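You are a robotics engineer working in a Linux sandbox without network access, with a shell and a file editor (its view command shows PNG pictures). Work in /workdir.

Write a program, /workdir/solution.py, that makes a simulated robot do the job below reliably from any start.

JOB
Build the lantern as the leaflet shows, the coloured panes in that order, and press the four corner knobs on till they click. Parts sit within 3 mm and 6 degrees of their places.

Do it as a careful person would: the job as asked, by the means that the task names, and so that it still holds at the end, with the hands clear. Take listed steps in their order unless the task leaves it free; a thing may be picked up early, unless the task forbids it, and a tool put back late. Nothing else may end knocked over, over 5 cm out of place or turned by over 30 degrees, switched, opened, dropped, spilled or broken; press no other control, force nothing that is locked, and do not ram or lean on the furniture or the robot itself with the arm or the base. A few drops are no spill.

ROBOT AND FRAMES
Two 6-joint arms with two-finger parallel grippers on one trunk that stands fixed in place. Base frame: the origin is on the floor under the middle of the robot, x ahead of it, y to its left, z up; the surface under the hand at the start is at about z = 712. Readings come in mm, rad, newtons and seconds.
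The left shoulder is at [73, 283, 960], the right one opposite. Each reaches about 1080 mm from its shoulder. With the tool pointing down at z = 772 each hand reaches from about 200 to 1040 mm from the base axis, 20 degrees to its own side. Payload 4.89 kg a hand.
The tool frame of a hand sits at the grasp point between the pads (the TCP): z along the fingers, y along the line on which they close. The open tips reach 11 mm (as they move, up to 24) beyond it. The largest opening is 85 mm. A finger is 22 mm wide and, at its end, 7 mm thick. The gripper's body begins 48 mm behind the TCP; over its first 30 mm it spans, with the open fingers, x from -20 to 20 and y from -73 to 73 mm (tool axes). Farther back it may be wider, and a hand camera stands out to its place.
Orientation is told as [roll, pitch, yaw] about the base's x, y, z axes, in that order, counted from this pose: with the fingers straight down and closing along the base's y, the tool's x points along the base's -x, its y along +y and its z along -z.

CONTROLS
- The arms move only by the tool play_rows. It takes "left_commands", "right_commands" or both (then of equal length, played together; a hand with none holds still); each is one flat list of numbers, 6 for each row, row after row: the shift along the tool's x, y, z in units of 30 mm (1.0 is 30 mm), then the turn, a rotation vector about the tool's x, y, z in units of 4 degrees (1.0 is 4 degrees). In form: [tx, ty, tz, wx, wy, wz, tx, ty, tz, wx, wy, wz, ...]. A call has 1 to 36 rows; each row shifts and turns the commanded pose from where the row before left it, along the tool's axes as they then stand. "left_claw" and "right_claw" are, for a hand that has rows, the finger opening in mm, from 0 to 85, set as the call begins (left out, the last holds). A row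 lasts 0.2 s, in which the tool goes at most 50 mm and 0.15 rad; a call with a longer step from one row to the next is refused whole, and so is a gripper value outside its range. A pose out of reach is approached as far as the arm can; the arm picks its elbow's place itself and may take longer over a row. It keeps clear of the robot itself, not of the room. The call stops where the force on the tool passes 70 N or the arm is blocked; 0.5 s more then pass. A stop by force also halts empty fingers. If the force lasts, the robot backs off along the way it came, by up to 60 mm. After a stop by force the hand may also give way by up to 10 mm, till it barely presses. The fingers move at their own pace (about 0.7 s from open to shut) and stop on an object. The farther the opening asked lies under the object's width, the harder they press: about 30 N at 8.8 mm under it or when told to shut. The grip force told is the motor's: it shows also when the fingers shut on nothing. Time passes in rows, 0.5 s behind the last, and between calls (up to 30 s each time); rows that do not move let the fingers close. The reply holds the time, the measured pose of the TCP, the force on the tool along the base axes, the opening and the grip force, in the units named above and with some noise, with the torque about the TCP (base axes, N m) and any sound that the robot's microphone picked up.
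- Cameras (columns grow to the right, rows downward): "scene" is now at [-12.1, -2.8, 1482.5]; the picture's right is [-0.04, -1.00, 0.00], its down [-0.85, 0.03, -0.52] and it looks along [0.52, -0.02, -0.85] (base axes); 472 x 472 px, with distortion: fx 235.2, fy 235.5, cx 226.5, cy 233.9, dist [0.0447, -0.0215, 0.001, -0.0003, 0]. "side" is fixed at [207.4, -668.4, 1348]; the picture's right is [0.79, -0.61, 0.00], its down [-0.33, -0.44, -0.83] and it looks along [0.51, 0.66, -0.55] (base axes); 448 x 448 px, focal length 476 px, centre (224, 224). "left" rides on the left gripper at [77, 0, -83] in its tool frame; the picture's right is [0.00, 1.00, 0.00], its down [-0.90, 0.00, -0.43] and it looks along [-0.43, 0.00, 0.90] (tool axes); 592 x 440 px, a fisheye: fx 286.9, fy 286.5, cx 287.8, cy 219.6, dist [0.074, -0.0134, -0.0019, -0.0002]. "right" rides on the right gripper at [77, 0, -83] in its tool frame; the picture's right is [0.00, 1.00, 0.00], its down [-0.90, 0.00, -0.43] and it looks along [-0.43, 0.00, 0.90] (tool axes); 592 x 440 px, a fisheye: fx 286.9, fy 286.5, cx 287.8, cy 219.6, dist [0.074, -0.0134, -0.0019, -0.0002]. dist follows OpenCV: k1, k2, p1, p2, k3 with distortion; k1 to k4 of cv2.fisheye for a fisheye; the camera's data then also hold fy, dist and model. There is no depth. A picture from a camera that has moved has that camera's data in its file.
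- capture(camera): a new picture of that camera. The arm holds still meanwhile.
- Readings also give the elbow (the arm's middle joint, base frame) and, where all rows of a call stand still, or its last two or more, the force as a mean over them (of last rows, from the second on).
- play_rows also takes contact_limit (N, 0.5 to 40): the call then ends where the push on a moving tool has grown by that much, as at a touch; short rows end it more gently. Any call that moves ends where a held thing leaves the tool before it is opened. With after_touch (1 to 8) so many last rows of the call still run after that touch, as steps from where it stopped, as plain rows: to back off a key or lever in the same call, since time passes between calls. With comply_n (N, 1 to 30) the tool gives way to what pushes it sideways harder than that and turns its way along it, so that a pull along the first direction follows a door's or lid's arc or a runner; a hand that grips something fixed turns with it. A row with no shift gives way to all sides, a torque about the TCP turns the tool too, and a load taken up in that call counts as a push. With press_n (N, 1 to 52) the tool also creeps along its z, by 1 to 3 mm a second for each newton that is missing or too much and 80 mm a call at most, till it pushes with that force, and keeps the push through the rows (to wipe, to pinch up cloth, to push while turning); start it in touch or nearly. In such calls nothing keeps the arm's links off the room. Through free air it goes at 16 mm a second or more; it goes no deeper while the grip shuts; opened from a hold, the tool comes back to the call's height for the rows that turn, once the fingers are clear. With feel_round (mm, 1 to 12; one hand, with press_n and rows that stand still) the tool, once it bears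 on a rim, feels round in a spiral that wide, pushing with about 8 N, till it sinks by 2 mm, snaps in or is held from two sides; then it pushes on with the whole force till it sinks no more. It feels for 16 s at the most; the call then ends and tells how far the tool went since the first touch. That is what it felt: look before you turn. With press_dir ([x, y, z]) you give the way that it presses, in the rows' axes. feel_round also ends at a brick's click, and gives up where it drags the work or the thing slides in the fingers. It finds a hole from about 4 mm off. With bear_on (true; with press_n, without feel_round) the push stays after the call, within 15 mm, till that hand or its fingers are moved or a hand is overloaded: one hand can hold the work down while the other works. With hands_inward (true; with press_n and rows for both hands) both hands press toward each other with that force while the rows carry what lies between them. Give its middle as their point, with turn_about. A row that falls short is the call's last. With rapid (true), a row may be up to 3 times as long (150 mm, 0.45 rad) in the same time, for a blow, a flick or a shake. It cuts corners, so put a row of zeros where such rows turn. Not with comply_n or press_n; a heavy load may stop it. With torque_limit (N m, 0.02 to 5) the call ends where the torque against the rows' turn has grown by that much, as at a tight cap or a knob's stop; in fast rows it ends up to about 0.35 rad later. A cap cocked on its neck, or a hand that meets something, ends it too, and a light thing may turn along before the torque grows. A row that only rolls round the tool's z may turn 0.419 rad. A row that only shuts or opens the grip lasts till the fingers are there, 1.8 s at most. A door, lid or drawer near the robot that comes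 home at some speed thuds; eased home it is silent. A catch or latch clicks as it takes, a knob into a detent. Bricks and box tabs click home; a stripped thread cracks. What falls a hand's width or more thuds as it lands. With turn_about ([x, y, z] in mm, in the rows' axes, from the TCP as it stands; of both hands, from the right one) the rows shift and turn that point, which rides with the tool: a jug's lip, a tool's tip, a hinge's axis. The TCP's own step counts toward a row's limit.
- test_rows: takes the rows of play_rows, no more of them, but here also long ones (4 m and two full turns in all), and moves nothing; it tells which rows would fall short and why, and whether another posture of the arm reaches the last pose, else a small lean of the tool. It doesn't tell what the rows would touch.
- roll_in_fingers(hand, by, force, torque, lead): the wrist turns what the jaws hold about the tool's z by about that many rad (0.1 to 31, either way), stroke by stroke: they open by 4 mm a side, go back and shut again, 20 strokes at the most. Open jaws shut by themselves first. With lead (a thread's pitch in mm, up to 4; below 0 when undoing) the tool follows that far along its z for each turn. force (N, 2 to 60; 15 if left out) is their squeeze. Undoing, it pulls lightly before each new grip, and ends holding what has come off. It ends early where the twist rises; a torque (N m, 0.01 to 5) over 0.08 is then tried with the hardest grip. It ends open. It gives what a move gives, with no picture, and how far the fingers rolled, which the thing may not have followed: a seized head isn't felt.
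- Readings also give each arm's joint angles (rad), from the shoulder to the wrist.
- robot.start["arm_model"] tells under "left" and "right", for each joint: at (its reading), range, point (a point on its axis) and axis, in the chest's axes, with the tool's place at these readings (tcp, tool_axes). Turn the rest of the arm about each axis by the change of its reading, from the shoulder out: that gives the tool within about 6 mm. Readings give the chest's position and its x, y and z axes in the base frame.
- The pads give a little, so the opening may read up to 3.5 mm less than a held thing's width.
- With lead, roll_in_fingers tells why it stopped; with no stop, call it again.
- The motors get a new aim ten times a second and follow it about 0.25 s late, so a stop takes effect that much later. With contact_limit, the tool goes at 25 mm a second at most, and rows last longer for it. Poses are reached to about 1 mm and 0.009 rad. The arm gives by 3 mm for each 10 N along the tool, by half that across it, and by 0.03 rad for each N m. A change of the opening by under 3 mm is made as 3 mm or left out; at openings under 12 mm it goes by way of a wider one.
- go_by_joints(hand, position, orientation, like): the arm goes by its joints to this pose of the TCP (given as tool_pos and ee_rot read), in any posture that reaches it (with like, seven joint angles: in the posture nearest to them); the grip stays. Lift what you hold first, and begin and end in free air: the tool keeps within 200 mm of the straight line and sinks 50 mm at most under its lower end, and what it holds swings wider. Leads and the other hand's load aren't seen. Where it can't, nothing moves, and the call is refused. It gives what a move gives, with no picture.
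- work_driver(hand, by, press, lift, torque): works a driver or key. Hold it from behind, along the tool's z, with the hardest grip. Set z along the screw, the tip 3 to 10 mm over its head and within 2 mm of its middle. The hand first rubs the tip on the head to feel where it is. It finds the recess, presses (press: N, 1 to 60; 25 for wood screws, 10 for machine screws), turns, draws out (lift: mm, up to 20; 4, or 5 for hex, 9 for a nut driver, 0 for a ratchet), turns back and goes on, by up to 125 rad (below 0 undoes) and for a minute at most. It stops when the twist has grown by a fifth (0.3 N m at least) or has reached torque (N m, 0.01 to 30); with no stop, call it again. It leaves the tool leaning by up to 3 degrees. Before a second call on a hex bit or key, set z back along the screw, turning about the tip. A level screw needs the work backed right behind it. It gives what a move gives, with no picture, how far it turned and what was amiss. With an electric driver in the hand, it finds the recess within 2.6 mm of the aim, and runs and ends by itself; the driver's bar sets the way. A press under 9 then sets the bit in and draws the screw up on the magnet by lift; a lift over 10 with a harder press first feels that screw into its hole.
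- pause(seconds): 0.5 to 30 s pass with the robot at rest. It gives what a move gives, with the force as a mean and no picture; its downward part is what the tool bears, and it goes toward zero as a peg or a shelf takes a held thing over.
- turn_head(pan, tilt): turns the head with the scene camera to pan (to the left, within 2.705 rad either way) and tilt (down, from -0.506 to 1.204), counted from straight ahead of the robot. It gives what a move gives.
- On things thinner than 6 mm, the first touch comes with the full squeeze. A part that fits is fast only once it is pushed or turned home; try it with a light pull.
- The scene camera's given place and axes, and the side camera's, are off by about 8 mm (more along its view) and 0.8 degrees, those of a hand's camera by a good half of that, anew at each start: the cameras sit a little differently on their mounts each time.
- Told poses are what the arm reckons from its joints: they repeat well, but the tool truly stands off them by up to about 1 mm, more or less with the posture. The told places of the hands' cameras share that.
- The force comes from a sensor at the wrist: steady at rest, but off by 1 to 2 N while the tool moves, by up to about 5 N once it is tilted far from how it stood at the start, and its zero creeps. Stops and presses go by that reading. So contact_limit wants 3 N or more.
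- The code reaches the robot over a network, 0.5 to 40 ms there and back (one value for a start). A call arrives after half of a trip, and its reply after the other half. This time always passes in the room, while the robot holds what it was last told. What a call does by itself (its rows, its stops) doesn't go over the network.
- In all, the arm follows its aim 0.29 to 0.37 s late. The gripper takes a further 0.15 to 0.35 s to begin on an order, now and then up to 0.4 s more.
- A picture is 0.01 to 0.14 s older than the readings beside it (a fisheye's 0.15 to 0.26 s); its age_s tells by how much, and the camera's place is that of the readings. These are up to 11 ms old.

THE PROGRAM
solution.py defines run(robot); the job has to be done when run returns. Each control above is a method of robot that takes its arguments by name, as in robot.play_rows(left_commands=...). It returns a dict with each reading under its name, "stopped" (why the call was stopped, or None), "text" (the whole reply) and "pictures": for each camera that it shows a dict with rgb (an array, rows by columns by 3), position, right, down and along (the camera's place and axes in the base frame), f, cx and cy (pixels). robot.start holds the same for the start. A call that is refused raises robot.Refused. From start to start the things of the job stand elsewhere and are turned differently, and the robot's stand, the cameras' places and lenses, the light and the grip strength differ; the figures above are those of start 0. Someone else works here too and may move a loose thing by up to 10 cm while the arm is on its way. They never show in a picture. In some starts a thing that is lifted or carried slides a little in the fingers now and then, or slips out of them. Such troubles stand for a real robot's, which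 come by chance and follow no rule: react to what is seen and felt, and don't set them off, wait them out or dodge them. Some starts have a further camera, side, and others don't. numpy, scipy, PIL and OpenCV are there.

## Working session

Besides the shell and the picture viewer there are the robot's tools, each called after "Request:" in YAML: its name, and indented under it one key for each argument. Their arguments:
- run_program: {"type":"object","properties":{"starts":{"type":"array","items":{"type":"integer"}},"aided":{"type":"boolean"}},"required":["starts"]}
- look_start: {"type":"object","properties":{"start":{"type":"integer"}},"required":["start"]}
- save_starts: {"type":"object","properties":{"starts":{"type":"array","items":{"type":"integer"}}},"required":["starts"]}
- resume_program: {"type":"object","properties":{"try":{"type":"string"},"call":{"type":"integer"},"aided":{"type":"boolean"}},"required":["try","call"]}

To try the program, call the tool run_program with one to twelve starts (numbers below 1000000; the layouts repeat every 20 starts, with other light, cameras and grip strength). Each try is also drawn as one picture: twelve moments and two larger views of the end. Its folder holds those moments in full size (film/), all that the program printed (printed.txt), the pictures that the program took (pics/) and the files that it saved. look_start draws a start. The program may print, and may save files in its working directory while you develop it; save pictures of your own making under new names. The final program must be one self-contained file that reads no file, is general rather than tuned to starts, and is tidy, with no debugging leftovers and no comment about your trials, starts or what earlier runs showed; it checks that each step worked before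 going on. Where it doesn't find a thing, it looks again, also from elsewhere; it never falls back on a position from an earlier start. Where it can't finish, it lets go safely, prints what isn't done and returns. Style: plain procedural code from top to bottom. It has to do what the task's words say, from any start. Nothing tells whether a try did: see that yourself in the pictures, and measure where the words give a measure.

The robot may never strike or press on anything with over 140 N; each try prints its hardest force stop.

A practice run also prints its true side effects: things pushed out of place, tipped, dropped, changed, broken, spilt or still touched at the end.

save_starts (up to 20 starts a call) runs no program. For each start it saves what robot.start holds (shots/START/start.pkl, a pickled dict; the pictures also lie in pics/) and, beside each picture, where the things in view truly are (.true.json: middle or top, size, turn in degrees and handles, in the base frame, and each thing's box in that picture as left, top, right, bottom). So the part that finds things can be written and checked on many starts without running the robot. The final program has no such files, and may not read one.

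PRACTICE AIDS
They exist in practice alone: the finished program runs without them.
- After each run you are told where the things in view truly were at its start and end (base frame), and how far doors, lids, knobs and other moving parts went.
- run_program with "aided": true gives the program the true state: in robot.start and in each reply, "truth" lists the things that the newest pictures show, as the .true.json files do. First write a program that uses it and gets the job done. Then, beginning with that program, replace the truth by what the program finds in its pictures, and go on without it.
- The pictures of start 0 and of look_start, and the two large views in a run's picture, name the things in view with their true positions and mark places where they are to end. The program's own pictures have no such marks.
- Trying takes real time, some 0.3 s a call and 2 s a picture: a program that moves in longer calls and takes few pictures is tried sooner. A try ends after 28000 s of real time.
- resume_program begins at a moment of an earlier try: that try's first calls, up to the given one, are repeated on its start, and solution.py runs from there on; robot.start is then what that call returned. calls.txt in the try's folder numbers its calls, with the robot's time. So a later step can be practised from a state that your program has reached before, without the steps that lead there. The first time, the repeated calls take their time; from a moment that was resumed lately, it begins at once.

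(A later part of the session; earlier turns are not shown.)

Request:
run_program:
  starts: [106,90,91,92,93,95,96,97]
  aided: true

```text
start 106: the program ran to its end; ended at 1687 s after 898 calls; force stops 0; side effects: none; picture: runs/035_start106/film.png
truly, at the start (base frame, mm): grooved lantern post middle [675.0, 280.0, 778.0], turned -90.0 degrees; grooved lantern post middle [675.0, 210.0, 778.0], turned -90.0 degrees; grooved lantern post middle [600.0, 280.0, 778.0], turned 0.0 degrees; grooved lantern post middle [600.0, 210.0, 778.0], turned 0.0 degrees; red resin pane middle [679.0, -355.0, 763.0], turned -90.0 degrees; yellow resin pane middle [609.0, -220.0, 763.0], turned -90.0 degrees; green resin pane middle [679.0, -220.0, 763.0], turned -90.0 degrees; blue resin pane middle [609.0, -355.0, 763.0], turned -90.0 degrees; battery tea light middle [465.0, 53.0, 736.0], turned -89.0 degrees; lantern top frame middle [490.0, -220.0, 730.0], turned -90.0 degrees; copper lantern roof middle [451.0, -369.0, 744.0], turned 28.0 degrees; corner knob middle [607.0, 60.0, 728.0], turned 26.0 degrees; corner knob middle [563.0, 170.0, 728.0], turned -50.0 degrees; corner knob middle [506.0, 138.0, 728.0], turned 140.0 degrees; corner knob middle [482.0, -103.0, 728.0], turned 145.0 degrees; twine roll middle [923.0, -161.0, 1034.0], turned -90.0 degrees
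truly, at the end (base frame, mm): grooved lantern post middle [556.0, -94.0, 782.0], turned 179.0 degrees; grooved lantern post middle [659.0, -164.0, 732.0], turned 89.0 degrees; grooved lantern post middle [652.0, -1.0, 782.0], turned -1.0 degrees; grooved lantern post middle [558.0, 0.0, 782.0], turned 89.0 degrees; red resin pane middle [557.0, -46.0, 779.0], turned -90.0 degrees; yellow resin pane middle [626.0, -108.0, 758.0], turned 41.0 degrees; green resin pane middle [667.0, -72.0, 743.0], turned -118.0 degrees; blue resin pane middle [604.0, -1.0, 779.0], turned 180.0 degrees; battery tea light middle [603.0, -47.0, 747.0], turned -133.0 degrees; lantern top frame middle [670.0, -138.0, 750.0], turned -3.0 degrees; copper lantern roof middle [450.0, -368.0, 744.0], turned 28.0 degrees; corner knob middle [585.0, -169.0, 727.0], turned 52.0 degrees; corner knob middle [706.0, -188.0, 727.0], turned -19.0 degrees; corner knob middle [505.0, 139.0, 728.0], turned 140.0 degrees; corner knob middle [481.0, -102.0, 728.0], turned 145.0 degrees
Stopped: a knob would not go into its place
Not built in: 1 x roof, 3 x knob

start 90: the program ran to its end; ended at 908 s after 530 calls; force stops 0; side effects: none; picture: runs/035_start90/film.png
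truly, at the start (base frame, mm): grooved lantern post middle [725.0, 230.0, 778.0], turned -90.0 degrees; grooved lantern post middle [725.0, 160.0, 778.0], turned -90.0 degrees; grooved lantern post middle [650.0, 230.0, 778.0], turned 0.0 degrees; grooved lantern post middle [650.0, 160.0, 778.0], turned 0.0 degrees; red resin pane middle [729.0, -405.0, 763.0], turned -90.0 degrees; yellow resin pane middle [659.0, -270.0, 763.0], turned -90.0 degrees; green resin pane middle [729.0, -270.0, 763.0], turned -90.0 degrees; blue resin pane middle [659.0, -405.0, 763.0], turned -90.0 degrees; battery tea light middle [594.0, 197.0, 736.0], turned -60.0 degrees; lantern top frame middle [540.0, -270.0, 730.0], turned -90.0 degrees; copper lantern roof middle [466.0, -445.0, 743.0], turned 46.0 degrees; corner knob middle [461.0, 100.0, 722.0], turned 133.0 degrees; corner knob middle [513.0, -39.0, 728.0], turned 179.0 degrees; corner knob middle [620.0, 67.0, 728.0], turned 45.0 degrees; corner knob middle [483.0, 37.0, 728.0], turned 45.0 degrees; felt pen middle [963.0, 186.0, 1010.0], turned -100.0 degrees
truly, at the end (base frame, mm): grooved lantern post middle [608.0, -148.0, 782.0], turned -180.0 degrees; grooved lantern post middle [702.0, -147.0, 782.0], turned -90.0 degrees; grooved lantern post middle [702.0, -53.0, 782.0], turned 0.0 degrees; grooved lantern post middle [608.0, -53.0, 782.0], turned 90.0 degrees; red resin pane middle [608.0, -101.0, 779.0], turned -90.0 degrees; yellow resin pane middle [655.0, -147.0, 779.0], turned -180.0 degrees; green resin pane middle [702.0, -101.0, 779.0], turned -90.0 degrees; blue resin pane middle [655.0, -53.0, 779.0], turned -180.0 degrees; battery tea light middle [655.0, -100.0, 747.0], turned -103.0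 degrees; lantern top frame middle [656.0, -100.0, 830.0], turned -180.0 degrees; copper lantern roof middle [657.0, -100.0, 854.0], turned 90.0 degrees; corner knob middle [702.0, -147.0, 845.0], turned 163.0 degrees; corner knob middle [702.0, -53.0, 845.0], turned 106.0 degrees; corner knob middle [608.0, -148.0, 845.0], turned 30.0 degrees; corner knob middle [608.0, -53.0, 845.0], turned 29.0 degrees
truly, parts that move: middle desk unit top drawer slides from 0 (shut) to 313 (open) mm: 0 at the start, 0 to 0 on the way, 0 at the end
The lantern is built.

start 91: the program ran to its end; ended at 995 s after 564 calls; force stops 0; side effects: none; picture: runs/035_start91/film.png
truly, at the start (base frame, mm): grooved lantern post middle [675.0, 280.0, 778.0], turned -90.0 degrees; grooved lantern post middle [675.0, 210.0, 778.0], turned -90.0 degrees; grooved lantern post middle [600.0, 280.0, 778.0], turned 0.0 degrees; grooved lantern post middle [600.0, 210.0, 778.0], turned 0.0 degrees; red resin pane middle [679.0, -355.0, 763.0], turned -90.0 degrees; yellow resin pane middle [609.0, -220.0, 763.0], turned -90.0 degrees; green resin pane middle [679.0, -220.0, 763.0], turned -90.0 degrees; blue resin pane middle [609.0, -355.0, 763.0], turned -90.0 degrees; battery tea light middle [476.0, 88.0, 736.0], turned 157.0 degrees; lantern top frame middle [490.0, -220.0, 730.0], turned -90.0 degrees; copper lantern roof middle [540.0, -393.0, 744.0], turned 95.0 degrees; corner knob middle [577.0, 327.0, 728.0], turned 78.0 degrees; corner knob middle [556.0, 231.0, 728.0], turned -125.0 degrees; corner knob middle [492.0, -35.0, 728.0], turned 59.0 degrees; corner knob middle [412.0, -28.0, 722.0], turned 46.0 degrees; felt pen middle [913.0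, 236.0, 1010.0], turned -100.0 degrees
truly, at the end (base frame, mm): grooved lantern post middle [557.0, -97.0, 782.0], turned -180.0 degrees; grooved lantern post middle [652.0, -98.0, 782.0], turned -90.0 degrees; grooved lantern post middle [652.0, -3.0, 782.0], turned -1.0 degrees; grooved lantern post middle [557.0, -3.0, 782.0], turned 89.0 degrees; red resin pane middle [557.0, -51.0, 779.0], turned -90.0 degrees; yellow resin pane middle [604.0, -98.0, 779.0], turned 0.0 degrees; green resin pane middle [651.0, -51.0, 779.0], turned -90.0 degrees; blue resin pane middle [605.0, -4.0, 779.0], turned -180.0 degrees; battery tea light middle [605.0, -50.0, 747.0], turned 113.0 degrees; lantern top frame middle [604.0, -50.0, 831.0], turned 0.0 degrees; copper lantern roof middle [605.0, -50.0, 854.0], turned 1.0 degrees; corner knob middle [557.0, -98.0, 845.0], turned 64.0 degrees; corner knob middle [652.0, -98.0, 845.0], turned -152.0 degrees; corner knob middle [652.0, -3.0, 845.0], turned 73.0 degrees; corner knob middle [557.0, -3.0, 845.0], turned 77.0 degrees
truly, parts that move: middle desk unit top drawer slides from 0 (shut) to 313 (open) mm: 0 at the start, 0 to 0 on the way, 0 at the end
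The lantern is built.

start 92: the program ran to its end; ended at 1468 s after 837 calls; force stops 0; side effects: none; picture: runs/035_start92/film.png
truly, at the start (base frame, mm): grooved lantern post middle [725.0, 230.0, 778.0], turned -90.0 degrees; grooved lantern post middle [725.0, 160.0, 778.0], turned -90.0 degrees; grooved lantern post middle [650.0, 230.0, 778.0], turned 0.0 degrees; grooved lantern post middle [650.0, 160.0, 778.0], turned 0.0 degrees; red resin pane middle [729.0, -405.0, 763.0], turned -90.0 degrees; yellow resin pane middle [659.0, -270.0, 763.0], turned -90.0 degrees; green resin pane middle [729.0, -270.0, 763.0], turned -90.0 degrees; blue resin pane middle [659.0, -405.0, 763.0], turned -90.0 degrees; battery tea light middle [633.0, 26.0, 736.0], turned 76.0 degrees; lantern top frame middle [540.0, -270.0, 730.0], turned -90.0 degrees; copper lantern roof middle [519.0, -118.0, 744.0], turned -142.0 degrees; corner knob middle [521.0, 71.0, 728.0], turned -62.0 degrees; corner knob middle [463.0, -45.0, 722.0], turned 98.0 degrees; corner knob middle [598.0, 182.0, 728.0], turned -105.0 degrees; corner knob middle [504.0, 32.0, 728.0], turned 69.0 degrees; felt pen middle [963.0, 186.0, 1010.0], turned -100.0 degrees
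truly, at the end (base frame, mm): grooved lantern post middle [609.0, -147.0, 783.0], turned -179.0 degrees; grooved lantern post middle [703.0, -147.0, 782.0], turned -90.0 degrees; grooved lantern post middle [702.0, -52.0, 783.0], turned 1.0 degrees; grooved lantern post middle [608.0, -53.0, 782.0], turned 90.0 degrees; red resin pane middle [608.0, -100.0, 779.0], turned -90.0 degrees; yellow resin pane middle [656.0, -147.0, 779.0], turned -180.0 degrees; green resin pane middle [703.0, -100.0, 779.0], turned -89.0 degrees; blue resin pane middle [656.0, -53.0, 779.0], turned -180.0 degrees; battery tea light middle [656.0, -99.0, 747.0], turned 26.0 degrees; lantern top frame middle [655.0, -100.0, 831.0], turned -180.0 degrees; copper lantern roof middle [519.0, -118.0, 744.0], turned -142.0 degrees; corner knob middle [702.0, -52.0, 845.0], turned -107.0 degrees; corner knob middle [609.0, -147.0, 845.0], turned 111.0 degrees; corner knob middle [622.0, -128.0, 743.0], turned -124.0 degrees; corner knob middle [608.0, -53.0, 845.0], turned 19.0 degrees
truly, parts that move: middle desk unit top drawer slides from 0 (shut) to 313 (open) mm: 0 at the start, 0 to 0 on the way, 0 at the end
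Stopped: no knob is to be seen
Not built in: 1 x roof, 1 x knob

start 93: the program ran to its end; ended at 1025 s after 591 calls; force stops 0; side effects: none; picture: runs/035_start93/film.png
truly, at the start (base frame, mm): grooved lantern post middle [825.0, 180.0, 778.0], turned -90.0 degrees; grooved lantern post middle [825.0, 110.0, 778.0], turned -90.0 degrees; grooved lantern post middle [750.0, 180.0, 778.0], turned 0.0 degrees; grooved lantern post middle [750.0, 110.0, 778.0], turned 0.0 degrees; red resin pane middle [829.0, -455.0, 763.0], turned -90.0 degrees; yellow resin pane middle [759.0, -320.0, 763.0], turned -90.0 degrees; green resin pane middle [829.0, -320.0, 763.0], turned -90.0 degrees; blue resin pane middle [759.0, -455.0, 763.0], turned -90.0 degrees; battery tea light middle [747.0, 228.0, 736.0], turned -144.0 degrees; lantern top frame middle [640.0, -320.0, 730.0], turned -90.0 degrees; copper lantern roof middle [561.0, -509.0, 742.0], turned -106.0 degrees; corner knob middle [677.0, 243.0, 722.0], turned 106.0 degrees; corner knob middle [843.0, 239.0, 722.0], turned 23.0 degrees; corner knob middle [657.0, -179.0, 728.0], turned 103.0 degrees; corner knob middle [829.0, -38.0, 728.0], turned 66.0 degrees; lantern project board middle [715.0, -150.0, 724.0], turned -90.0 degrees
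truly, at the end (base frame, mm): grooved lantern post middle [708.0, -198.0, 782.0], turned -179.0 degrees; grooved lantern post middle [707.0, -104.0, 782.0], turned 90.0 degrees; grooved lantern post middle [801.0, -103.0, 782.0], turned 1.0 degrees; grooved lantern post middle [802.0, -197.0, 782.0], turned -87.0 degrees; red resin pane middle [707.0, -152.0, 779.0], turned 91.0 degrees; yellow resin pane middle [754.0, -198.0, 779.0], turned -179.0 degrees; green resin pane middle [801.0, -149.0, 779.0], turned -89.0 degrees; blue resin pane middle [754.0, -103.0, 779.0], turned 1.0 degrees; battery tea light middle [754.0, -151.0, 747.0], turned 93.0 degrees; lantern top frame middle [754.0, -150.0, 830.0], turned -179.0 degrees; copper lantern roof middle [754.0, -150.0, 854.0], turned -88.0 degrees; corner knob middle [707.0, -104.0, 845.0], turned 136.0 degrees; corner knob middle [708.0, -198.0, 845.0], turned 70.0 degrees; corner knob middle [801.0, -103.0, 845.0], turned 132.0 degrees; corner knob middle [802.0, -197.0, 845.0], turned 65.0 degrees; left desk unit top drawer middle [534.0, 433.0, 603.0], slid to 0.0 (shut 0.0, open 313.0)
truly, parts that move: left desk unit top drawer slides from 0 (shut) to 313 (open) mm: 0 at the start, 0 to 0 on the way, 0 at the end; middle desk unit top drawer slides from 0 (shut) to 313 (open) mm: 0 at the start, 0 to 0 on the way, 0 at the end
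The lantern is built.

start 95: the program ran to its end; ended at 989 s after 558 calls; force stops 0; side effects: none; picture: runs/035_start95/film.png
truly, at the start (base frame, mm): grooved lantern post middle [775.0, 280.0, 778.0], turned -90.0 degrees; grooved lantern post middle [775.0, 210.0, 778.0], turned -90.0 degrees; grooved lantern post middle [700.0, 280.0, 778.0], turned 0.0 degrees; grooved lantern post middle [700.0, 210.0, 778.0], turned 0.0 degrees; red resin pane middle [779.0, -355.0, 763.0], turned -90.0 degrees; yellow resin pane middle [709.0, -220.0, 763.0], turned -90.0 degrees; green resin pane middle [779.0, -220.0, 763.0], turned -90.0 degrees; blue resin pane middle [709.0, -355.0, 763.0], turned -90.0 degrees; battery tea light middle [604.0, 212.0, 736.0], turned 115.0 degrees; lantern top frame middle [590.0, -220.0, 730.0], turned -90.0 degrees; copper lantern roof middle [514.0, -406.0, 742.0], turned 179.0 degrees; corner knob middle [740.0, 344.0, 722.0], turned 6.0 degrees; corner knob middle [546.0, -3.0, 728.0], turned 17.0 degrees; corner knob middle [631.0, 305.0, 728.0], turned -121.0 degrees; corner knob middle [597.0, 5.0, 728.0], turned 4.0 degrees; felt pen middle [1012.0, 220.0, 1014.0], turned -99.0 degrees
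truly, at the end (base frame, mm): grooved lantern post middle [658.0, -98.0, 782.0], turned -180.0 degrees; grooved lantern post middle [752.0, -97.0, 782.0], turned -90.0 degrees; grooved lantern post middle [752.0, -3.0, 782.0], turned -2.0 degrees; grooved lantern post middle [658.0, -3.0, 782.0], turned 90.0 degrees; red resin pane middle [657.0, -50.0, 779.0], turned -90.0 degrees; yellow resin pane middle [704.0, -97.0, 779.0], turned -180.0 degrees; green resin pane middle [752.0, -50.0, 779.0], turned -90.0 degrees; blue resin pane middle [705.0, -3.0, 779.0], turned 180.0 degrees; battery tea light middle [704.0, -51.0, 747.0], turned 69.0 degrees; lantern top frame middle [705.0, -50.0, 831.0], turned 0.0 degrees; copper lantern roof middle [705.0, -50.0, 854.0], turned 180.0 degrees; corner knob middle [752.0, -3.0, 845.0], turned 50.0 degrees; corner knob middle [752.0, -98.0, 845.0], turned 10.0 degrees; corner knob middle [658.0, -98.0, 845.0], turned -151.0 degrees; corner knob middle [658.0, -3.0, 845.0], turned 133.0 degrees
truly, parts that move: left desk unit second drawer slides from 0 (shut) to 313 (open) mm: 0 at the start, 0 to 0 on the way, 0 at the end; middle desk unit top drawer slides from 0 (shut) to 313 (open) mm: 0 at the start, 0 to 0 on the way, 0 at the end
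The lantern is built.

start 96: the program ran to its end; ended at 829 s after 479 calls; force stops 0; side effects: none; picture: runs/035_start96/film.png
truly, at the start (base frame, mm): grooved lantern post middle [725.0, 180.0, 778.0], turned -90.0 degrees; grooved lantern post middle [725.0, 110.0, 778.0], turned -90.0 degrees; grooved lantern post middle [650.0, 180.0, 778.0], turned 0.0 degrees; grooved lantern post middle [650.0, 110.0, 778.0], turned 0.0 degrees; red resin pane middle [729.0, -455.0, 763.0], turned -90.0 degrees; yellow resin pane middle [659.0, -320.0, 763.0], turned -90.0 degrees; green resin pane middle [729.0, -320.0, 763.0], turned -90.0 degrees; blue resin pane middle [659.0, -455.0, 763.0], turned -90.0 degrees; battery tea light middle [541.0, 246.0, 733.0], turned -178.0 degrees; lantern top frame middle [540.0, -320.0, 730.0], turned -90.0 degrees; copper lantern roof middle [493.0, -186.0, 744.0], turned -91.0 degrees; corner knob middle [665.0, 72.0, 728.0], turned -77.0 degrees; corner knob middle [561.0, -141.0, 728.0], turned 155.0 degrees; corner knob middle [615.0, 203.0, 728.0], turned -162.0 degrees; corner knob middle [648.0, 32.0, 728.0], turned -71.0 degrees; lantern base middle [655.0, -150.0, 726.0], turned -90.0 degrees
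truly, at the end (base frame, mm): grooved lantern post middle [608.0, -198.0, 782.0], turned -179.0 degrees; grooved lantern post middle [702.0, -197.0, 782.0], turned -89.0 degrees; grooved lantern post middle [701.0, -102.0, 782.0], turned 3.0 degrees; grooved lantern post middle [607.0, -104.0, 782.0], turned 93.0 degrees; red resin pane middle [608.0, -152.0, 779.0], turned 91.0 degrees; yellow resin pane middle [655.0, -198.0, 779.0], turned -179.0 degrees; green resin pane middle [702.0, -149.0, 779.0], turned -89.0 degrees; blue resin pane middle [654.0, -103.0, 779.0], turned 0.0 degrees; battery tea light middle [654.0, -150.0, 747.0], turned 89.0 degrees; lantern top frame middle [654.0, -150.0, 830.0], turned -179.0 degrees; copper lantern roof middle [655.0, -151.0, 854.0], turned -89.0 degrees; corner knob middle [607.0, -104.0, 845.0], turned -49.0 degrees; corner knob middle [702.0, -197.0, 845.0], turned 170.0 degrees; corner knob middle [701.0, -102.0, 845.0], turned 170.0 degrees; corner knob middle [608.0, -198.0, 845.0], turned -86.0 degrees
truly, parts that move: left desk unit top drawer slides from 0 (shut) to 313 (open) mm: 0 at the start, 0 to 0 on the way, 0 at the end; middle desk unit top drawer slides from 0 (shut) to 313 (open) mm: 0 at the start, 0 to 0 on the way, 0 at the end
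The lantern is built.

start 97: the program ran to its end; ended at 1048 s after 582 calls; force stops 0; side effects: none; picture: runs/035_start97/film.png
truly, at the start (base frame, mm): grooved lantern post middle [725.0, 280.0, 778.0], turned -90.0 degrees; grooved lantern post middle [725.0, 210.0, 778.0], turned -90.0 degrees; grooved lantern post middle [650.0, 280.0, 778.0], turned 0.0 degrees; grooved lantern post middle [650.0, 210.0, 778.0], turned 0.0 degrees; red resin pane middle [729.0, -355.0, 763.0], turned -90.0 degrees; yellow resin pane middle [659.0, -220.0, 763.0], turned -90.0 degrees; green resin pane middle [729.0, -220.0, 763.0], turned -90.0 degrees; blue resin pane middle [659.0, -355.0, 763.0], turned -90.0 degrees; battery tea light middle [587.0, 93.0, 736.0], turned 81.0 degrees; lantern top frame middle [540.0, -220.0, 730.0], turned -90.0 degrees; copper lantern roof middle [498.0, -409.0, 744.0], turned 155.0 degrees; corner knob middle [666.0, 319.0, 728.0], turned -108.0 degrees; corner knob middle [604.0, 212.0, 728.0], turned 160.0 degrees; corner knob middle [461.0, 249.0, 722.0], turned 166.0 degrees; corner knob middle [643.0, 103.0, 728.0], turned -168.0 degrees; lantern base middle [655.0, -50.0, 726.0], turned -90.0 degrees
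truly, at the end (base frame, mm): grooved lantern post middle [607.0, -97.0, 782.0], turned -180.0 degrees; grooved lantern post middle [701.0, -98.0, 782.0], turned -89.0 degrees; grooved lantern post middle [702.0, -4.0, 782.0], turned 0.0 degrees; grooved lantern post middle [607.0, -3.0, 782.0], turned 89.0 degrees; red resin pane middle [607.0, -49.0, 779.0], turned -90.0 degrees; yellow resin pane middle [653.0, -97.0, 779.0], turned 180.0 degrees; green resin pane middle [701.0, -50.0, 779.0], turned -90.0 degrees; blue resin pane middle [654.0, -3.0, 779.0], turned 180.0 degrees; battery tea light middle [653.0, -50.0, 747.0], turned 39.0 degrees; lantern top frame middle [654.0, -50.0, 830.0], turned 0.0 degrees; copper lantern roof middle [654.0, -50.0, 854.0], turned 179.0 degrees; corner knob middle [702.0, -4.0, 845.0], turned 124.0 degrees; corner knob middle [607.0, -97.0, 845.0], turned 175.0 degrees; corner knob middle [607.0, -3.0, 845.0], turned 122.0 degrees; corner knob middle [701.0, -98.0, 845.0], turned 141.0 degrees
truly, parts that move: middle desk unit top drawer slides from 0 (shut) to 313 (open) mm: 0 at the start, 0 to 0 on the way, 0 at the end
The lantern is built.
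```

```bash
cd /workdir && cp /tmp/final_v1.py solution.py; python3 dev/sum.py 035; echo; awk '/MARK frame/{f=1} f' runs/035_start106/log.txt | head -90 | cut -c1-230
```

```text
90: poL2 poL1 poR1 poL2 liR1 blR1 grR1 yeR2 reR1 frR1 knL1 * DROP kn@338 t81 again@357 t0 again@384 DROP kn@396 t0 again@406 knR1 * knR1 * knR1 * roR1 DONE 523 t 889.5 cpu 145
91: poL1 poL2 poR5 poL1 liR1 blR1 grR1 yeL2 reR1 frL1 knL1 * knL1 * knR1 * knR1 * DROP ro@447 t119 again@463 relay@463 t119 again@491 t0 again@516 DROP ro@526 t0 again@536 roL1 DONE 558 t 981.8 cpu 160
92: poL3 poL1 poR1 slid[-2,1,5,0,2,0] poL1 liR1 blR1 grR4 slid[0,1,3,0,0,0] yeR1 reR2 frR1 DROP kn@314 t111 again@328 noway@328 t108 again@350 noway@350 t108 again@372 noway@372 t108 again@403 knL17(c-0.0) knL17(c0.0) knL17(c0.0) again@548 knR1 * DROP kn@593 t81 again@663 t0 again@735 knR1 * knR1(h0.24) * UNFINISHED@835 no knob is to be seen
93: poR1 poL5 poL4 poL6 relay@187 t0 again@214 SLIP@223 liR1 blR1 grR3s5 yeR1 reR1 frR1 knL1 * knR2 * knL1 * knR1 * DROP ro@524 t0 again@534 DROP ro@546 t0 again@556 roR1 DONE 579 t 999.3 cpu 115
95: poL1 poL1 poL1 poL1 liR1 blR2 grR1 yeR1 reR1 frL1 knL1 * knL1 * DROP kn@373 t180 again@394 relay@394 t108 again@420 t0 again@446 DROP kn@458 t0 again@469 knR1 * knR1 * roR1 DONE 549 t 967.4 cpu 154
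96: poL1 poR1 poR1 poL1 liR1 blR1 slid[4,0,4,0,-2,0] grR1 yeR1 reR1 slid[-3,0,2,0,0,0] frR1 knL1 * knL1 * knL1 * knR1 * DROP ro@420 t0 again@430 DROP ro@441 t0 again@451 roR1 DONE 472 t 810.0 cpu 110
97: poL1 poL1 poL1 poL2 liR1 blR1 slid[0,0,5,0,0,0] grR1 slid[0,0,15,0,1,0] yeR1 slid[0,0,6,0,0,0] reR1 frL1 DROP kn@303 t81 again@320 t0 again@346 DROP kn@359 t81 again@369 relay@369 t81 again@396 t0 again@423 knR1 * knL1 * knR1 * knL1 * roR1 DONE 575 t 1029.4 cpu 175
106: poL3 poL1 poR1 poL1 liR1 blR1 grR1 yeL1s2 slid[-2,0,1,0,0,0] reR1 frL1 knL1 * knR1 again@376 knR1 again@421 knR1 again@467 knR1 again@513 DROP kn@525 t2 again@535 knR1 again@578 knL1(h0.36) again@625 t2 again@641 knR1 again@684 knR1(h0.37)(c0.34) knR1(h0.37)(c0.0) knR1(h0.37)(c-0.01) t13 again@717 knL1(h0.24) again@764 t81 again@783 relay@783 t81 again@797 relay@797 t81 again@812 relay@812 t81 again@827 relay@827 t81 again@841 relay@841 t81 again@856 relay@856 t81 again@869 relay@869 t81 again@883 relay@883 t81 again@896 UNFINISHED@896 a knob would not go into its place

[298] MARK frame t 504.8 cpu 58
[298] take knob left 3.3 [606.6  62.4 746.6   0.  -12.  -90.2] -> [557.8 -95.1 863.8  -0.1 -11.9 -45.5]
[301]  loose knob [0.75, 0.67] [606.7  60.5 717.9  -0.1   0.   -0.6] 0.08
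[304]  loose knob [0.68, 0.6] [606.8  60.6 717.8  -0.1   0.   -2.1] 0.1
[308]  gripped 18.8 33.5 [1.35 0.41 0.84] 0.17 -0.39
[312]  held knob 0.42 [0.42, 0.34] [ 0.31 -0.11  0.03  0.19  0.04 -0.  ]
[312]  lantern [ 0.07  0.09 -0.82  0.02 -0.29 -0.03] [606.5 -49.  733.2  -0.   -0.2  -0.5] [0.32, 0.6, 0.0, 0.22, 0.0, 0.81, 0.19, 0.6, 0.75, 0.15, 0.0]
[314]  held knob 0.52 [0.52, 0.3] [ 0.19 -0.16 -0.19  0.32 -0.03 -0.  ]
[314]  lantern [-0.4  -0.31 -0.13 -0.08 -0.05  0.02] [606.1 -49.3 733.1  -0.1  -0.2  -0.5] [0.37, 0.64, 0.0, 0.0, 0.0, 0.79, 0.4, 0.62, 0.71, 0.2, 0.0]
[318]   probe [-1  1] [-0.55  0.44 -4.92] [0.5 0.1 0.2] [-0.41 -0.15 -0.23]
[319]  seated [-0.45  0.24  2.08] [0.7 0.5 0.5]
[322]  check knob 0.69 [-0.03 -1.04  0.39  0.05  0.02  0.09]
[326]   press 12 [ 0.36 -0.78  0.6 ] [-0.03  0.87 11.07]
[327]   !! None {'heard': 'snap'}
[327]   press 20 [ 0.46 -0.68 -0.6 ] [-0.54  1.05 18.13]
[328] take knob right 0.1 [562.1 172.2 744.8   0.    0.   43.9] -> [652.7 -97.  861.2  -0.2  -0.2  29.5]
[333]  loose knob [0.79, 0.77] [563.5 171.7 718.    0.   -0.1  -1.4] 0.06
[336]  loose knob [0.78, 0.7] [563.7 171.  717.8   0.2  -0.1  -2.5] 0.21
[340]  gripped 18.8 33.8 [-0.18  0.01 -0.44] 0.13 0.08
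[344]  held knob 0.6 [0.6, 0.32] [ 0.22  0.07  0.42 -0.06 -0.01 -0.  ]
[344]  lantern [-0.03  0.55  0.08  0.05  0.07  0.  ] [606.1 -48.8 733.2  -0.   -0.2  -0.5] [0.42, 0.64, 0.3, 0.47, 0.97, 0.0, 0.53, 0.86, 0.75, 0.12, 0.38, 0.71]
[346]  held knob 0.56 [0.56, 0.28] [ 0.23  0.06  0.55  0.17 -0.06 -0.  ]
[346]  lantern [ 0.26 -0.23  0.53  0.07 -0.    0.04] [606.4 -49.  733.7   0.   -0.2  -0.5] [0.29, 0.64, 0.24, 0.35, 0.95, 0.0, 0.43, 0.68, 0.68, 0.17, 0.16, 0.65]
[350]   probe [ 1 -1] [ 1.   -0.66 -4.33] [-0.6 -0.3 -1.3] [-0.11 -0.21  0.42]
[351]  seated [ 1.1  -0.66 -1.83] [-0.2  0.6 -0.1]
[354]  check knob 0.61 [ 0.53 -1.12 -0.49  0.31  0.22  0.01]
[359]   press 12 [ 0.76 -0.65 -3.33] [ 0.37 -1.03 10.81]
[360]   press 20 [ 1.66 -0.65 -3.63] [ 0.61 -1.67 18.74]
[361]   press 28 [ 2.36 -0.65 -3.73] [ 0.83 -2.33 26.69]
[362]   press 36 [ 3.16 -0.55 -4.43] [ 1.21 -3.12 34.41]
[363]   press 44 [ 4.06 -0.55 -4.53] [ 1.91 -3.24 42.3 ]
[364]   press 52 [ 4.76 -0.45 -4.43] [ 2.4  -4.14 50.22]
[370]   press 12 [ 0.66  0.15 -3.33] [ 0.44 -1.54 10.51]
[371]   press 20 [ 1.06  0.55 -3.53] [ 0.67 -2.28 18.67]
[372]   press 28 [ 2.06  0.55 -3.83] [ 0.67 -3.09 26.47]
[373]   press 36 [ 2.46  0.55 -4.13] [ 1.26 -3.37 34.39]
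[374]   press 44 [ 3.36  0.15 -4.23] [ 1.45 -3.8  42.46]
[375]   press 52 [ 4.06  0.35 -4.53] [ 2.25 -4.5  50.94]
[376] AGAIN knob
[376] take knob right 4.0 [653.2 -96.9 861.7   0.    0.   29.5] -> [653.1 -97.  861.7  -0.1  -0.2  29.5]
[379]  loose knob [0.63, 0.56] [653.2 -98.5 835.   -0.   -0.  -15.5] 0.03
[382]  loose knob [0.64, 0.56] [653.2 -98.8 834.9  -0.    0.  -17. ] 0.01
[385]  gripped 18.8 33.5 [ 0.49  0.29 -0.27] 0.64 -0.2
[389]  held knob 0.58 [0.58, 0.29] [ 0.61 -0.08 -0.26  0.03 -0.05 -0.  ]
[389]  lantern [-0.53  0.18  0.22  0.05  0.1  -0.22] [605.8 -48.8 733.9   0.1  -0.1  -0.7] [0.37, 0.64, 0.2, 0.47, 0.87, 0.0, 0.48, 0.7, 0.73, 0.17, 0.17, 0.67]
[391]  held knob 0.48 [0.48, 0.2] [ 0.56 -0.05 -0.23 -0.06 -0.1   0.  ]
[391]  lantern [ 0.3  -0.07  0.02  0.01 -0.01  0.03] [606.1 -48.9 733.9   0.1  -0.1  -0.6] [0.36, 0.64, 0.19, 0.36, 0.86, 0.0, 0.43, 0.71, 0.73, 0.19, 0.25, 0.69]
[394]   probe [0 0] [-0.2   0.1  -4.96] [ 0.1  0.1 -0.7] [ 0.09 -0.23 -0.25]
[395]  seated [0.23 0.32 0.14] [0.  0.1 0.4]
[398]  check knob 0.53 [ 0.72  0.86  0.22  0.13  0.02 -0.  ]
[403]   press 12 [ 1.16 -0.87 -3.55] [ 0.53 -1.24 10.52]
[404]   press 20 [ 1.56 -1.37 -3.95] [ 0.59 -2.13 18.47]
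[405]   press 28 [ 2.26 -1.17 -4.25] [ 1.03 -2.71 26.22]
[406]   press 36 [ 3.16 -1.17 -4.45] [ 1.7 -3.2 34.3]
[407]   press 44 [ 4.36 -1.17 -4.75] [ 2.73 -3.1  42.65]
[408]   press 52 [ 5.06 -1.07 -4.95] [ 3.66 -3.35 50.21]
[415]   press 12 [ 0.76 -0.17 -3.45] [ 0.69 -1.04 10.31]
[416]   press 20 [ 1.86 -0.17 -4.05] [ 0.81 -1.61 18.6 ]
[417]   press 28 [ 2.16 -0.07 -4.35] [ 1.28 -2.53 26.81]
[418]   press 36 [ 3.26  0.03 -4.45] [ 1.53 -3.3  34.54]
[419]   press 44 [ 4.46 -0.07 -4.55] [ 2.59 -3.86 42.54]
[420]   press 52 [ 5.26 -0.37 -5.15] [ 3.73 -3.73 50.05]
[421] AGAIN knob
[421] take knob right 4.0 [653.  -97.1 861.8   0.    0.   29.4] -> [652.9 -97.1 861.8   0.   -0.1  29.4]
[425]  loose knob [0.61, 0.53] [655.4 -96.6 835.   -0.   -0.  -16.5] 0.0
[428]  loose knob [0.58, 0.5] [655.2 -97.1 834.9   0.    0.  -17.7] 0.05
[431]  gripped 18.8 34.3 [ 0.01  0.24 -0.26] 0.26 0.2
[434]  held knob 0.59 [0.59, 0.42] [ 0.26 -0.09  0.4   0.07 -0.07  0.  ]
[434]  lantern [ 0.09  0.14  0.24 -0.04  0.11 -0.02] [606.2 -48.8 734.2   0.    0.   -0.7] [0.41, 0.68, 0.3, 0.5, 0.63, 0.0, 0.51, 0.61, 0.68, 0.14, 0.42, 0.64]
[436]  held knob 0.47 [0.47, 0.23] [ 0.27 -0.04  0.53 -0.05 -0.11  0.  ]
[436]  lantern [-0.07  0.21  0.06  0.03  0.01 -0.01] [606.2 -48.6 734.2   0.1   0.1  -0.7] [0.34, 0.68, 0.23, 0.34, 0.6, 0.0, 0.44, 0.51, 0.69, 0.16, 0.25, 0.67]
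[439]   probe [0 0] [-0.19 -0.22 -5.53] [-0.1  0.4 -0.7] [0.13 0.14 0.29]
[440]  seated [ 0.39 -0.04 -0.43] [0.4 0.1 0.3]
[443]  check knob 0.52 [ 0.31  0.34 -0.05 -0.02  0.07  0.02]
[448]   press 12 [ 0.4   0.18 -3.76] [-0.09 -0.87 10.54]
[449]   press 20 [ 1.9   0.08 -4.06] [ 0.04 -1.61 18.52]
[450]   press 28 [ 2.1   0.18 -4.36] [ 0.65 -2.41 26.69]
[451]   press 36 [ 2.9  -0.12 -4.76] [ 1.11 -2.26 34.55]
[452]   press 44 [ 3.6   0.18 -4.96] [ 1.53 -3.55 42.38]
[453]   press 52 [ 4.9  -0.22 -5.06] [ 2.5  -3.63 50.38]
[461]   press 12 [ 2.    1.08 -3.76] [ 0.39 -1.77 11.11]
[462]   press 20 [ 2.    0.98 -4.16] [ 0.72 -1.85 18.69]
[463]   press 28 [ 2.8   0.68 -4.46] [ 0.8  -2.25 26.49]
[464]   press 36 [ 4.1   0.78 -4.56] [ 1.38 -3.11 34.51]
[465]   press 44 [ 5.2   0.48 -4.86] [ 2.65 -3.84 42.01]
[466]   press 52 [ 6.7   0.68 -5.36] [ 3.08 -4.59 50.77]
[467] AGAIN knob
[467] take knob right 4.0 [653.2 -96.8 862.    0.    0.   29.3] -> [653.2 -96.8 862.    0.1   0.   29.3]
[471]  loose knob [0.62, 0.55] [654.  -96.6 835.   -0.   -0.  -16.1] 0.04
[474]  loose knob [0.61, 0.53] [653.9 -96.8 834.9   0.    0.  -17.2] 0.02
```

```bash
cd /workdir && sed -n '/take post/,/MARK frame/p' runs/035_start106/log.txt | grep -E "take|probe|seated|check|half|!!" | cut -c1-170; echo; for s in 90 91 96; do awk '/MARK frame/{f=1} f' runs/035_start$s/log.txt | grep -E "take knob|seated|press|!!" | cut -c1-140 | head -24; echo; done
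```

```text
[36] take post left 0.2 [599.9 280.1 810.6   0.    0.    0.5] -> [652.4  -2.  813.5   0.1   0.    0.3]
[55]   probe [1 0] [ 0.09 -0.18 -0.26] [ 0.1 -0.1 -0.1] [-0.05  0.25  0.07]
[58]   probe [0 1] [0.09 0.82 0.84] [ 0.3 -0.2 -0.1] [-0.05  0.25  0.07]
[61]   probe [-1 -1] [-0.81 -0.68 -4.96] [0.2 0.2 0. ] [-0.05  0.25  0.07]
[63]  seated [-0.71 -0.58  0.74] [0.5 0.3 0.7]
[66]  check post 0.8 [-0.56 -0.45 -0.09  0.08 -0.02  0.41]
[66] take post left 0.3 [675.4 210.2 810.3   0.    0.    0.7] -> [652.7 -97.2 813.7   0.    0.    0.2]
[85]   probe [0 0] [-0.13 -0.03 -4.8 ] [ 0.7  0.  -0.1] [0.15 0.12 0.11]
[87]  seated [-0.23 -0.13  0.4 ] [1.  0.2 0.5]
[90]  check post 0.8 [-0.13 -0.27  0.15 -0.04  0.1   0.62]
[90] take post right 0.7 [600.  210.1 810.4   0.    0.    0.3] -> [556.8  -2.5 814.2   0.1  -0.   90.3]
[111]   half [-0.06  0.19 -1.06]
[112]   probe [0 0] [ 0.34  0.39 -4.36] [-0.2 -0.1 -0.6] [-0.43 -0.14  0.15]
[114]  seated [0.18 0.16 0.03] [-0.3 -0.2 -0.8]
[117]  check post 0.81 [ 0.25 -0.91 -0.03 -0.07  0.1  -0.71]
[117] take post left 0.2 [675.2 280.2 810.5   0.    0.    0.6] -> [559.1 -96.6 814.1  -0.2   0.1 -89.8]
[136]   probe [0 0] [ 0.33  0.2  -3.83] [0.3 0.3 0.2] [0.28 0.09 0.31]
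[138]  seated [ 0.33 -0.   -0.03] [0.4 0.2 0.5]
[141]  check post 0.6 [-0.28  0.17  0.12  0.59  0.42  0.84]
[141] take light right 0.1 [464.5  53.2 747.8   0.    0.   44.5] -> [605.3 -49.3 758.2   0.    0.2   0.1]
[163]   probe [-1 -1] [-0.42  0.29 -4.28] [-0.5 -0.2 -0.3] [ 0.47  0.25 -0.1 ]
[164]  seated [-0.25  0.12 -1.28] [-0.4  0.1 -0.5]
[167]  check light 0.84 [-1.   -0.55 -0.37 -0.02  0.06 -0.23]
[167] take blue pane right 1.3 [ 611.1 -354.2  796.8    0.     0.    90.3] -> [605.8  -2.  812.5  -0.   -0.1  -0.2]
[186]   probe [0 0] [ 0.01  0.37 -5.49] [-0.9  0.  -0.9] [ 0.47 -0.15  0.18]
[188]  seated [1.21 0.77 1.61] [-0.4  0.1 -0.2]
[191]  check blue pane 0.91 [ 0.   -0.14  0.11  0.21  0.01 -0.01]
[191] take green pane right 1.1 [ 680.6 -218.8  796.6    0.     0.    89.9] -> [653.9 -50.  810.9  -0.   -0.   89.7]
[212]   probe [-1 -1] [-0.66 -0.14 -4.52] [ 0.3 -0.3 -0.6] [-0.16 -0.49 -0.06]
[214]  seated [-0.36 -0.09  0.59] [-0.1  0.   0.5]
[217]  check green pane 0.88 [-0.   -0.07  0.11  0.11  0.05 -0.28]
[217] take yellow pane left 0.6 [ 610.6 -219.2  796.7    0.     0.   -89.7] -> [606.  -96.2 811.9   0.1   0.1  -0.1]
[239]   probe [-1 -1] [ 0.64 -0.69 -4.23] [-0.1  0.3 -0.4] [-0.11  0.65  0.25]
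[241]  seated [ 1.68  0.67 13.98] [0.9 1.7 1.5]
[244]  seated [ 0.77 -0.42  1.26] [1.1 0.  0. ]
[247]  check yellow pane 0.91 [ 0.    0.18  0.1  -0.28 -0.05 -0.31]
[247] take red pane right 1.3 [ 681.1 -354.3  796.9    0.     0.    90.5] -> [558.1 -49.2 811.5   0.1  -0.1  89.8]
[267]   probe [0 0] [ 0.08  0.08 -6.49] [ 0.  -0.4 -0.8] [-0.47 -0.09  0.23]
[269]  seated [0.28 0.18 0.21] [-0.1  0.3 -0.6]
[272]  check red pane 0.85 [ 0.01 -0.64  0.11 -0.24  0.02  0.73]
[272] take frame left 0.5 [ 534.5 -219.2  743.7    0.     0.   -89.7] -> [607.5  -4.9 843.5   0.1   0.3  -0.6]
[293]   probe [-1 -1] [-0.96 -0.62 -5.25] [ 0.6  1.  -0.2] [-0.59  0.18  0.01]
[295]  seated [-0.95 -0.3  -0.3 ] [1.  0.  0.6]
[298]  check frame 0.64 [-0.47  1.01 -0.74 -0.12 -0.68  0.03]

[294] take knob left 0.0 [619.3  66.2 744.9   0.    0.  -31. ] -> [ 607.5 -148.6  860.9   -0.1    0.1  -45. ]
[316]  seated [1.53 0.13 1.82] [ 0.3 -0.1  0.8]
[323]   press 12 [ 0.62 -1.14  0.74] [-0.3   0.57 10.14]
[324]   !! None {'heard': 'snap'}
[324]   press 20 [ 1.32 -1.14 -0.56] [-0.79  0.63 18.17]
[325] take knob left 0.0 [512.4 -39.6 744.8   0.    0.  -45.2] -> [607.9 -52.8 861.5  -0.    0.1 -44.8]
[339]   !! None {'heard': 'thud'}
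[357] take knob left 10.5 [488.1 -21.3 744.6   0.  -45.  -11. ] -> [538.7 115.6 745.6  -0.   40.9 -30. ]
[384] take knob left 0.0 [525.  125.1 744.7   0.    0.  -30.8] -> [607.9 -52.8 861.5  -0.    0.1 -44.8]
[397]   !! None {'heard': 'thud'}
[406] take knob right 0.1 [520.2 118.5 744.7   0.    0.   45.9] -> [702.9 -52.5 861.4   0.1   0.   30.2]
[428]  seated [-0.53 -0.25  1.3 ] [-0.6  0.3  1.2]
[436]   press 12 [ 0.31 -0.19  0.14] [-1.08  0.38 10.84]
[437]   press 20 [ 0.31 -0.09 -0.06] [-1.35  0.27 18.55]
[438]   !! None {'heard': 'snap'}
[438]   press 28 [ 1.01  0.41 -0.76] [-1.94  0.19 26.33]
[439] take knob right 0.0 [482.7  36.9 744.8   0.    0.   44.4] -> [607.5 -53.3 861.7   0.1   0.2  29.9]
[460]  seated [0.24 0.07 2.73] [-1.   0.3  0.9]
[467]   press 12 [1.39 0.24 0.49] [-1.7   0.69 10.47]
[468]   !! None {'heard': 'snap'}
[468]   press 20 [ 1.29  0.64 -0.61] [-1.78  0.56 18.18]
[469] take knob right 4.8 [458.2 101.4 738.9   0.    0.    0. ] -> [ 702.7 -148.4  861.    -0.     0.2   30. ]
[490]  seated [-0.29 -0.17  2.01] [-0.4  0.4  0.6]
[497]   press 12 [0.92 0.22 0.21] [-0.68 -0.11 10.18]

[312] take knob left 0.3 [577.2 326.6 744.8   0.    0.  -30.5] -> [558.  -98.2 861.8  -0.1   0.1 -44.9]
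[332]  seated [0.17 0.19 1.81] [ 0.4 -0.6  1.3]
[339]   press 12 [ 0.18 -0.89  1.32] [ 0.64  0.33 10.87]
[340]   !! None {'heard': 'snap'}
[340]   press 20 [ 0.98 -0.99  0.12] [ 0.34  0.31 18.52]
[341] take knob left 0.0 [556.5 231.8 744.8   0.    0.  -18.1] -> [652.4 -97.8 861.3  -0.    0.1 -45.1]
[362]  seated [ 0.3  -0.09  2.39] [-0.5  0.   0.4]
[370]   press 12 [ 0.88 -0.14  1.25] [-0.33 -0.31 10.35]
[371]   press 20 [ 1.58 -0.54  1.05] [-1.1  -0.59 18.69]
[372]   !! None {'heard': 'snap'}
[372]   press 28 [ 1.88 -1.34 -0.25] [-1.73 -0.4  26.05]
[373] take knob right 2.8 [490.7 -35.1 746.6   0.  -12.   14.9] -> [651.4  -3.6 863.4   0.2 -11.9  29.8]
[395]  seated [ 0.19 -0.5   2.06] [0.7 0.4 0.8]
[403]   !! None {'heard': 'snap'}
[403]   press 12 [ 0.42  0.98 -0.19] [ 0.1  -0.68 10.4 ]
[404] take knob right 5.4 [411.1 -29.2 743.1   0.  -12.   14.9] -> [555.6  -4.5 865.6   0.1 -12.   44.8]
[423]  seated [0.69 0.11 2.16] [ 0.2 -0.4  0.7]
[431]   press 12 [ 1.46 -0.34  0.62] [-0.45 -0.44 10.34]
[432]   !! None {'heard': 'snap'}
[432]   press 20 [ 1.26  0.46 -0.58] [-0.9  -0.32 18.13]
[448]   !! None {'heard': 'thud'}
[555]  seated [-0.33 -0.19  0.08] [-0.2  0.8  0.6]

[286] take knob left 0.7 [665.1  71.9 744.9   0.    0.  -75.7] -> [ 607.4 -104.2  860.7    0.     0.1  -44.1]
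[306]  seated [-0.16  0.04  1.84] [-1.3  0.3  1.7]
[314]   press 12 [ 0.81 -1.15  0.86] [-1.35  0.75 10.35]
[315]   press 20 [ 0.71 -1.25  0.66] [-1.55  1.03 18.75]
[316]   !! None {'heard': 'snap'}
[316]   press 28 [ 1.21 -1.75 -0.54] [-1.97  1.48 25.76]
[317] take knob left 0.0 [648.2  31.6 744.9   0.    0.  -30.7] -> [ 609.2 -199.2  861.3    0.    -0.   -44.1]
[338]  seated [-0.12 -0.31  1.28] [-1.   1.   1.8]
[345]   press 12 [ 1.11 -1.19  0.18] [-1.4   0.58  9.88]
[346]   !! None {'heard': 'snap'}
[346]   press 20 [ 1.31 -1.49 -0.82] [-1.56  0.86 18.01]
[347] take knob left 0.1 [615.2 202.3 744.8   0.    0.  -15.7] -> [ 702.5 -101.9  861.9    0.    -0.1  -44. ]
[366]  seated [0.36 0.01 1.81] [-1.1  0.4  2.1]
[373]   press 12 [ 0.79 -0.53  0.81] [-1.53  0.56  9.75]
[374]   !! None {'heard': 'snap'}
[374]   press 20 [ 1.39 -0.53 -0.19] [-1.88  0.63 17.97]
[375] take knob right 5.2 [ 558.5 -141.6  747.1   -0.   -24.    -0.4] -> [ 700.8 -198.3  863.8   -0.2  -23.7   15.9]
[397]  seated [0.19 0.51 0.75] [ 0.4 -0.1  0.8]
[404]   press 12 [ 1.03  0.27 -0.28] [-0.69  0.02 10.29]
[405]   press 20 [ 1.43  0.17 -0.48] [-1.06  0.16 18.91]
[406]   !! None {'heard': 'snap'}
[406]   press 28 [ 1.93  0.37 -1.28] [-1.54 -0.03 25.95]
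[442]   !! None {'heard': 'thud'}
[469]  seated [ 0.72 -0.34 -0.48] [-0.4 -0.3  0.4]
```

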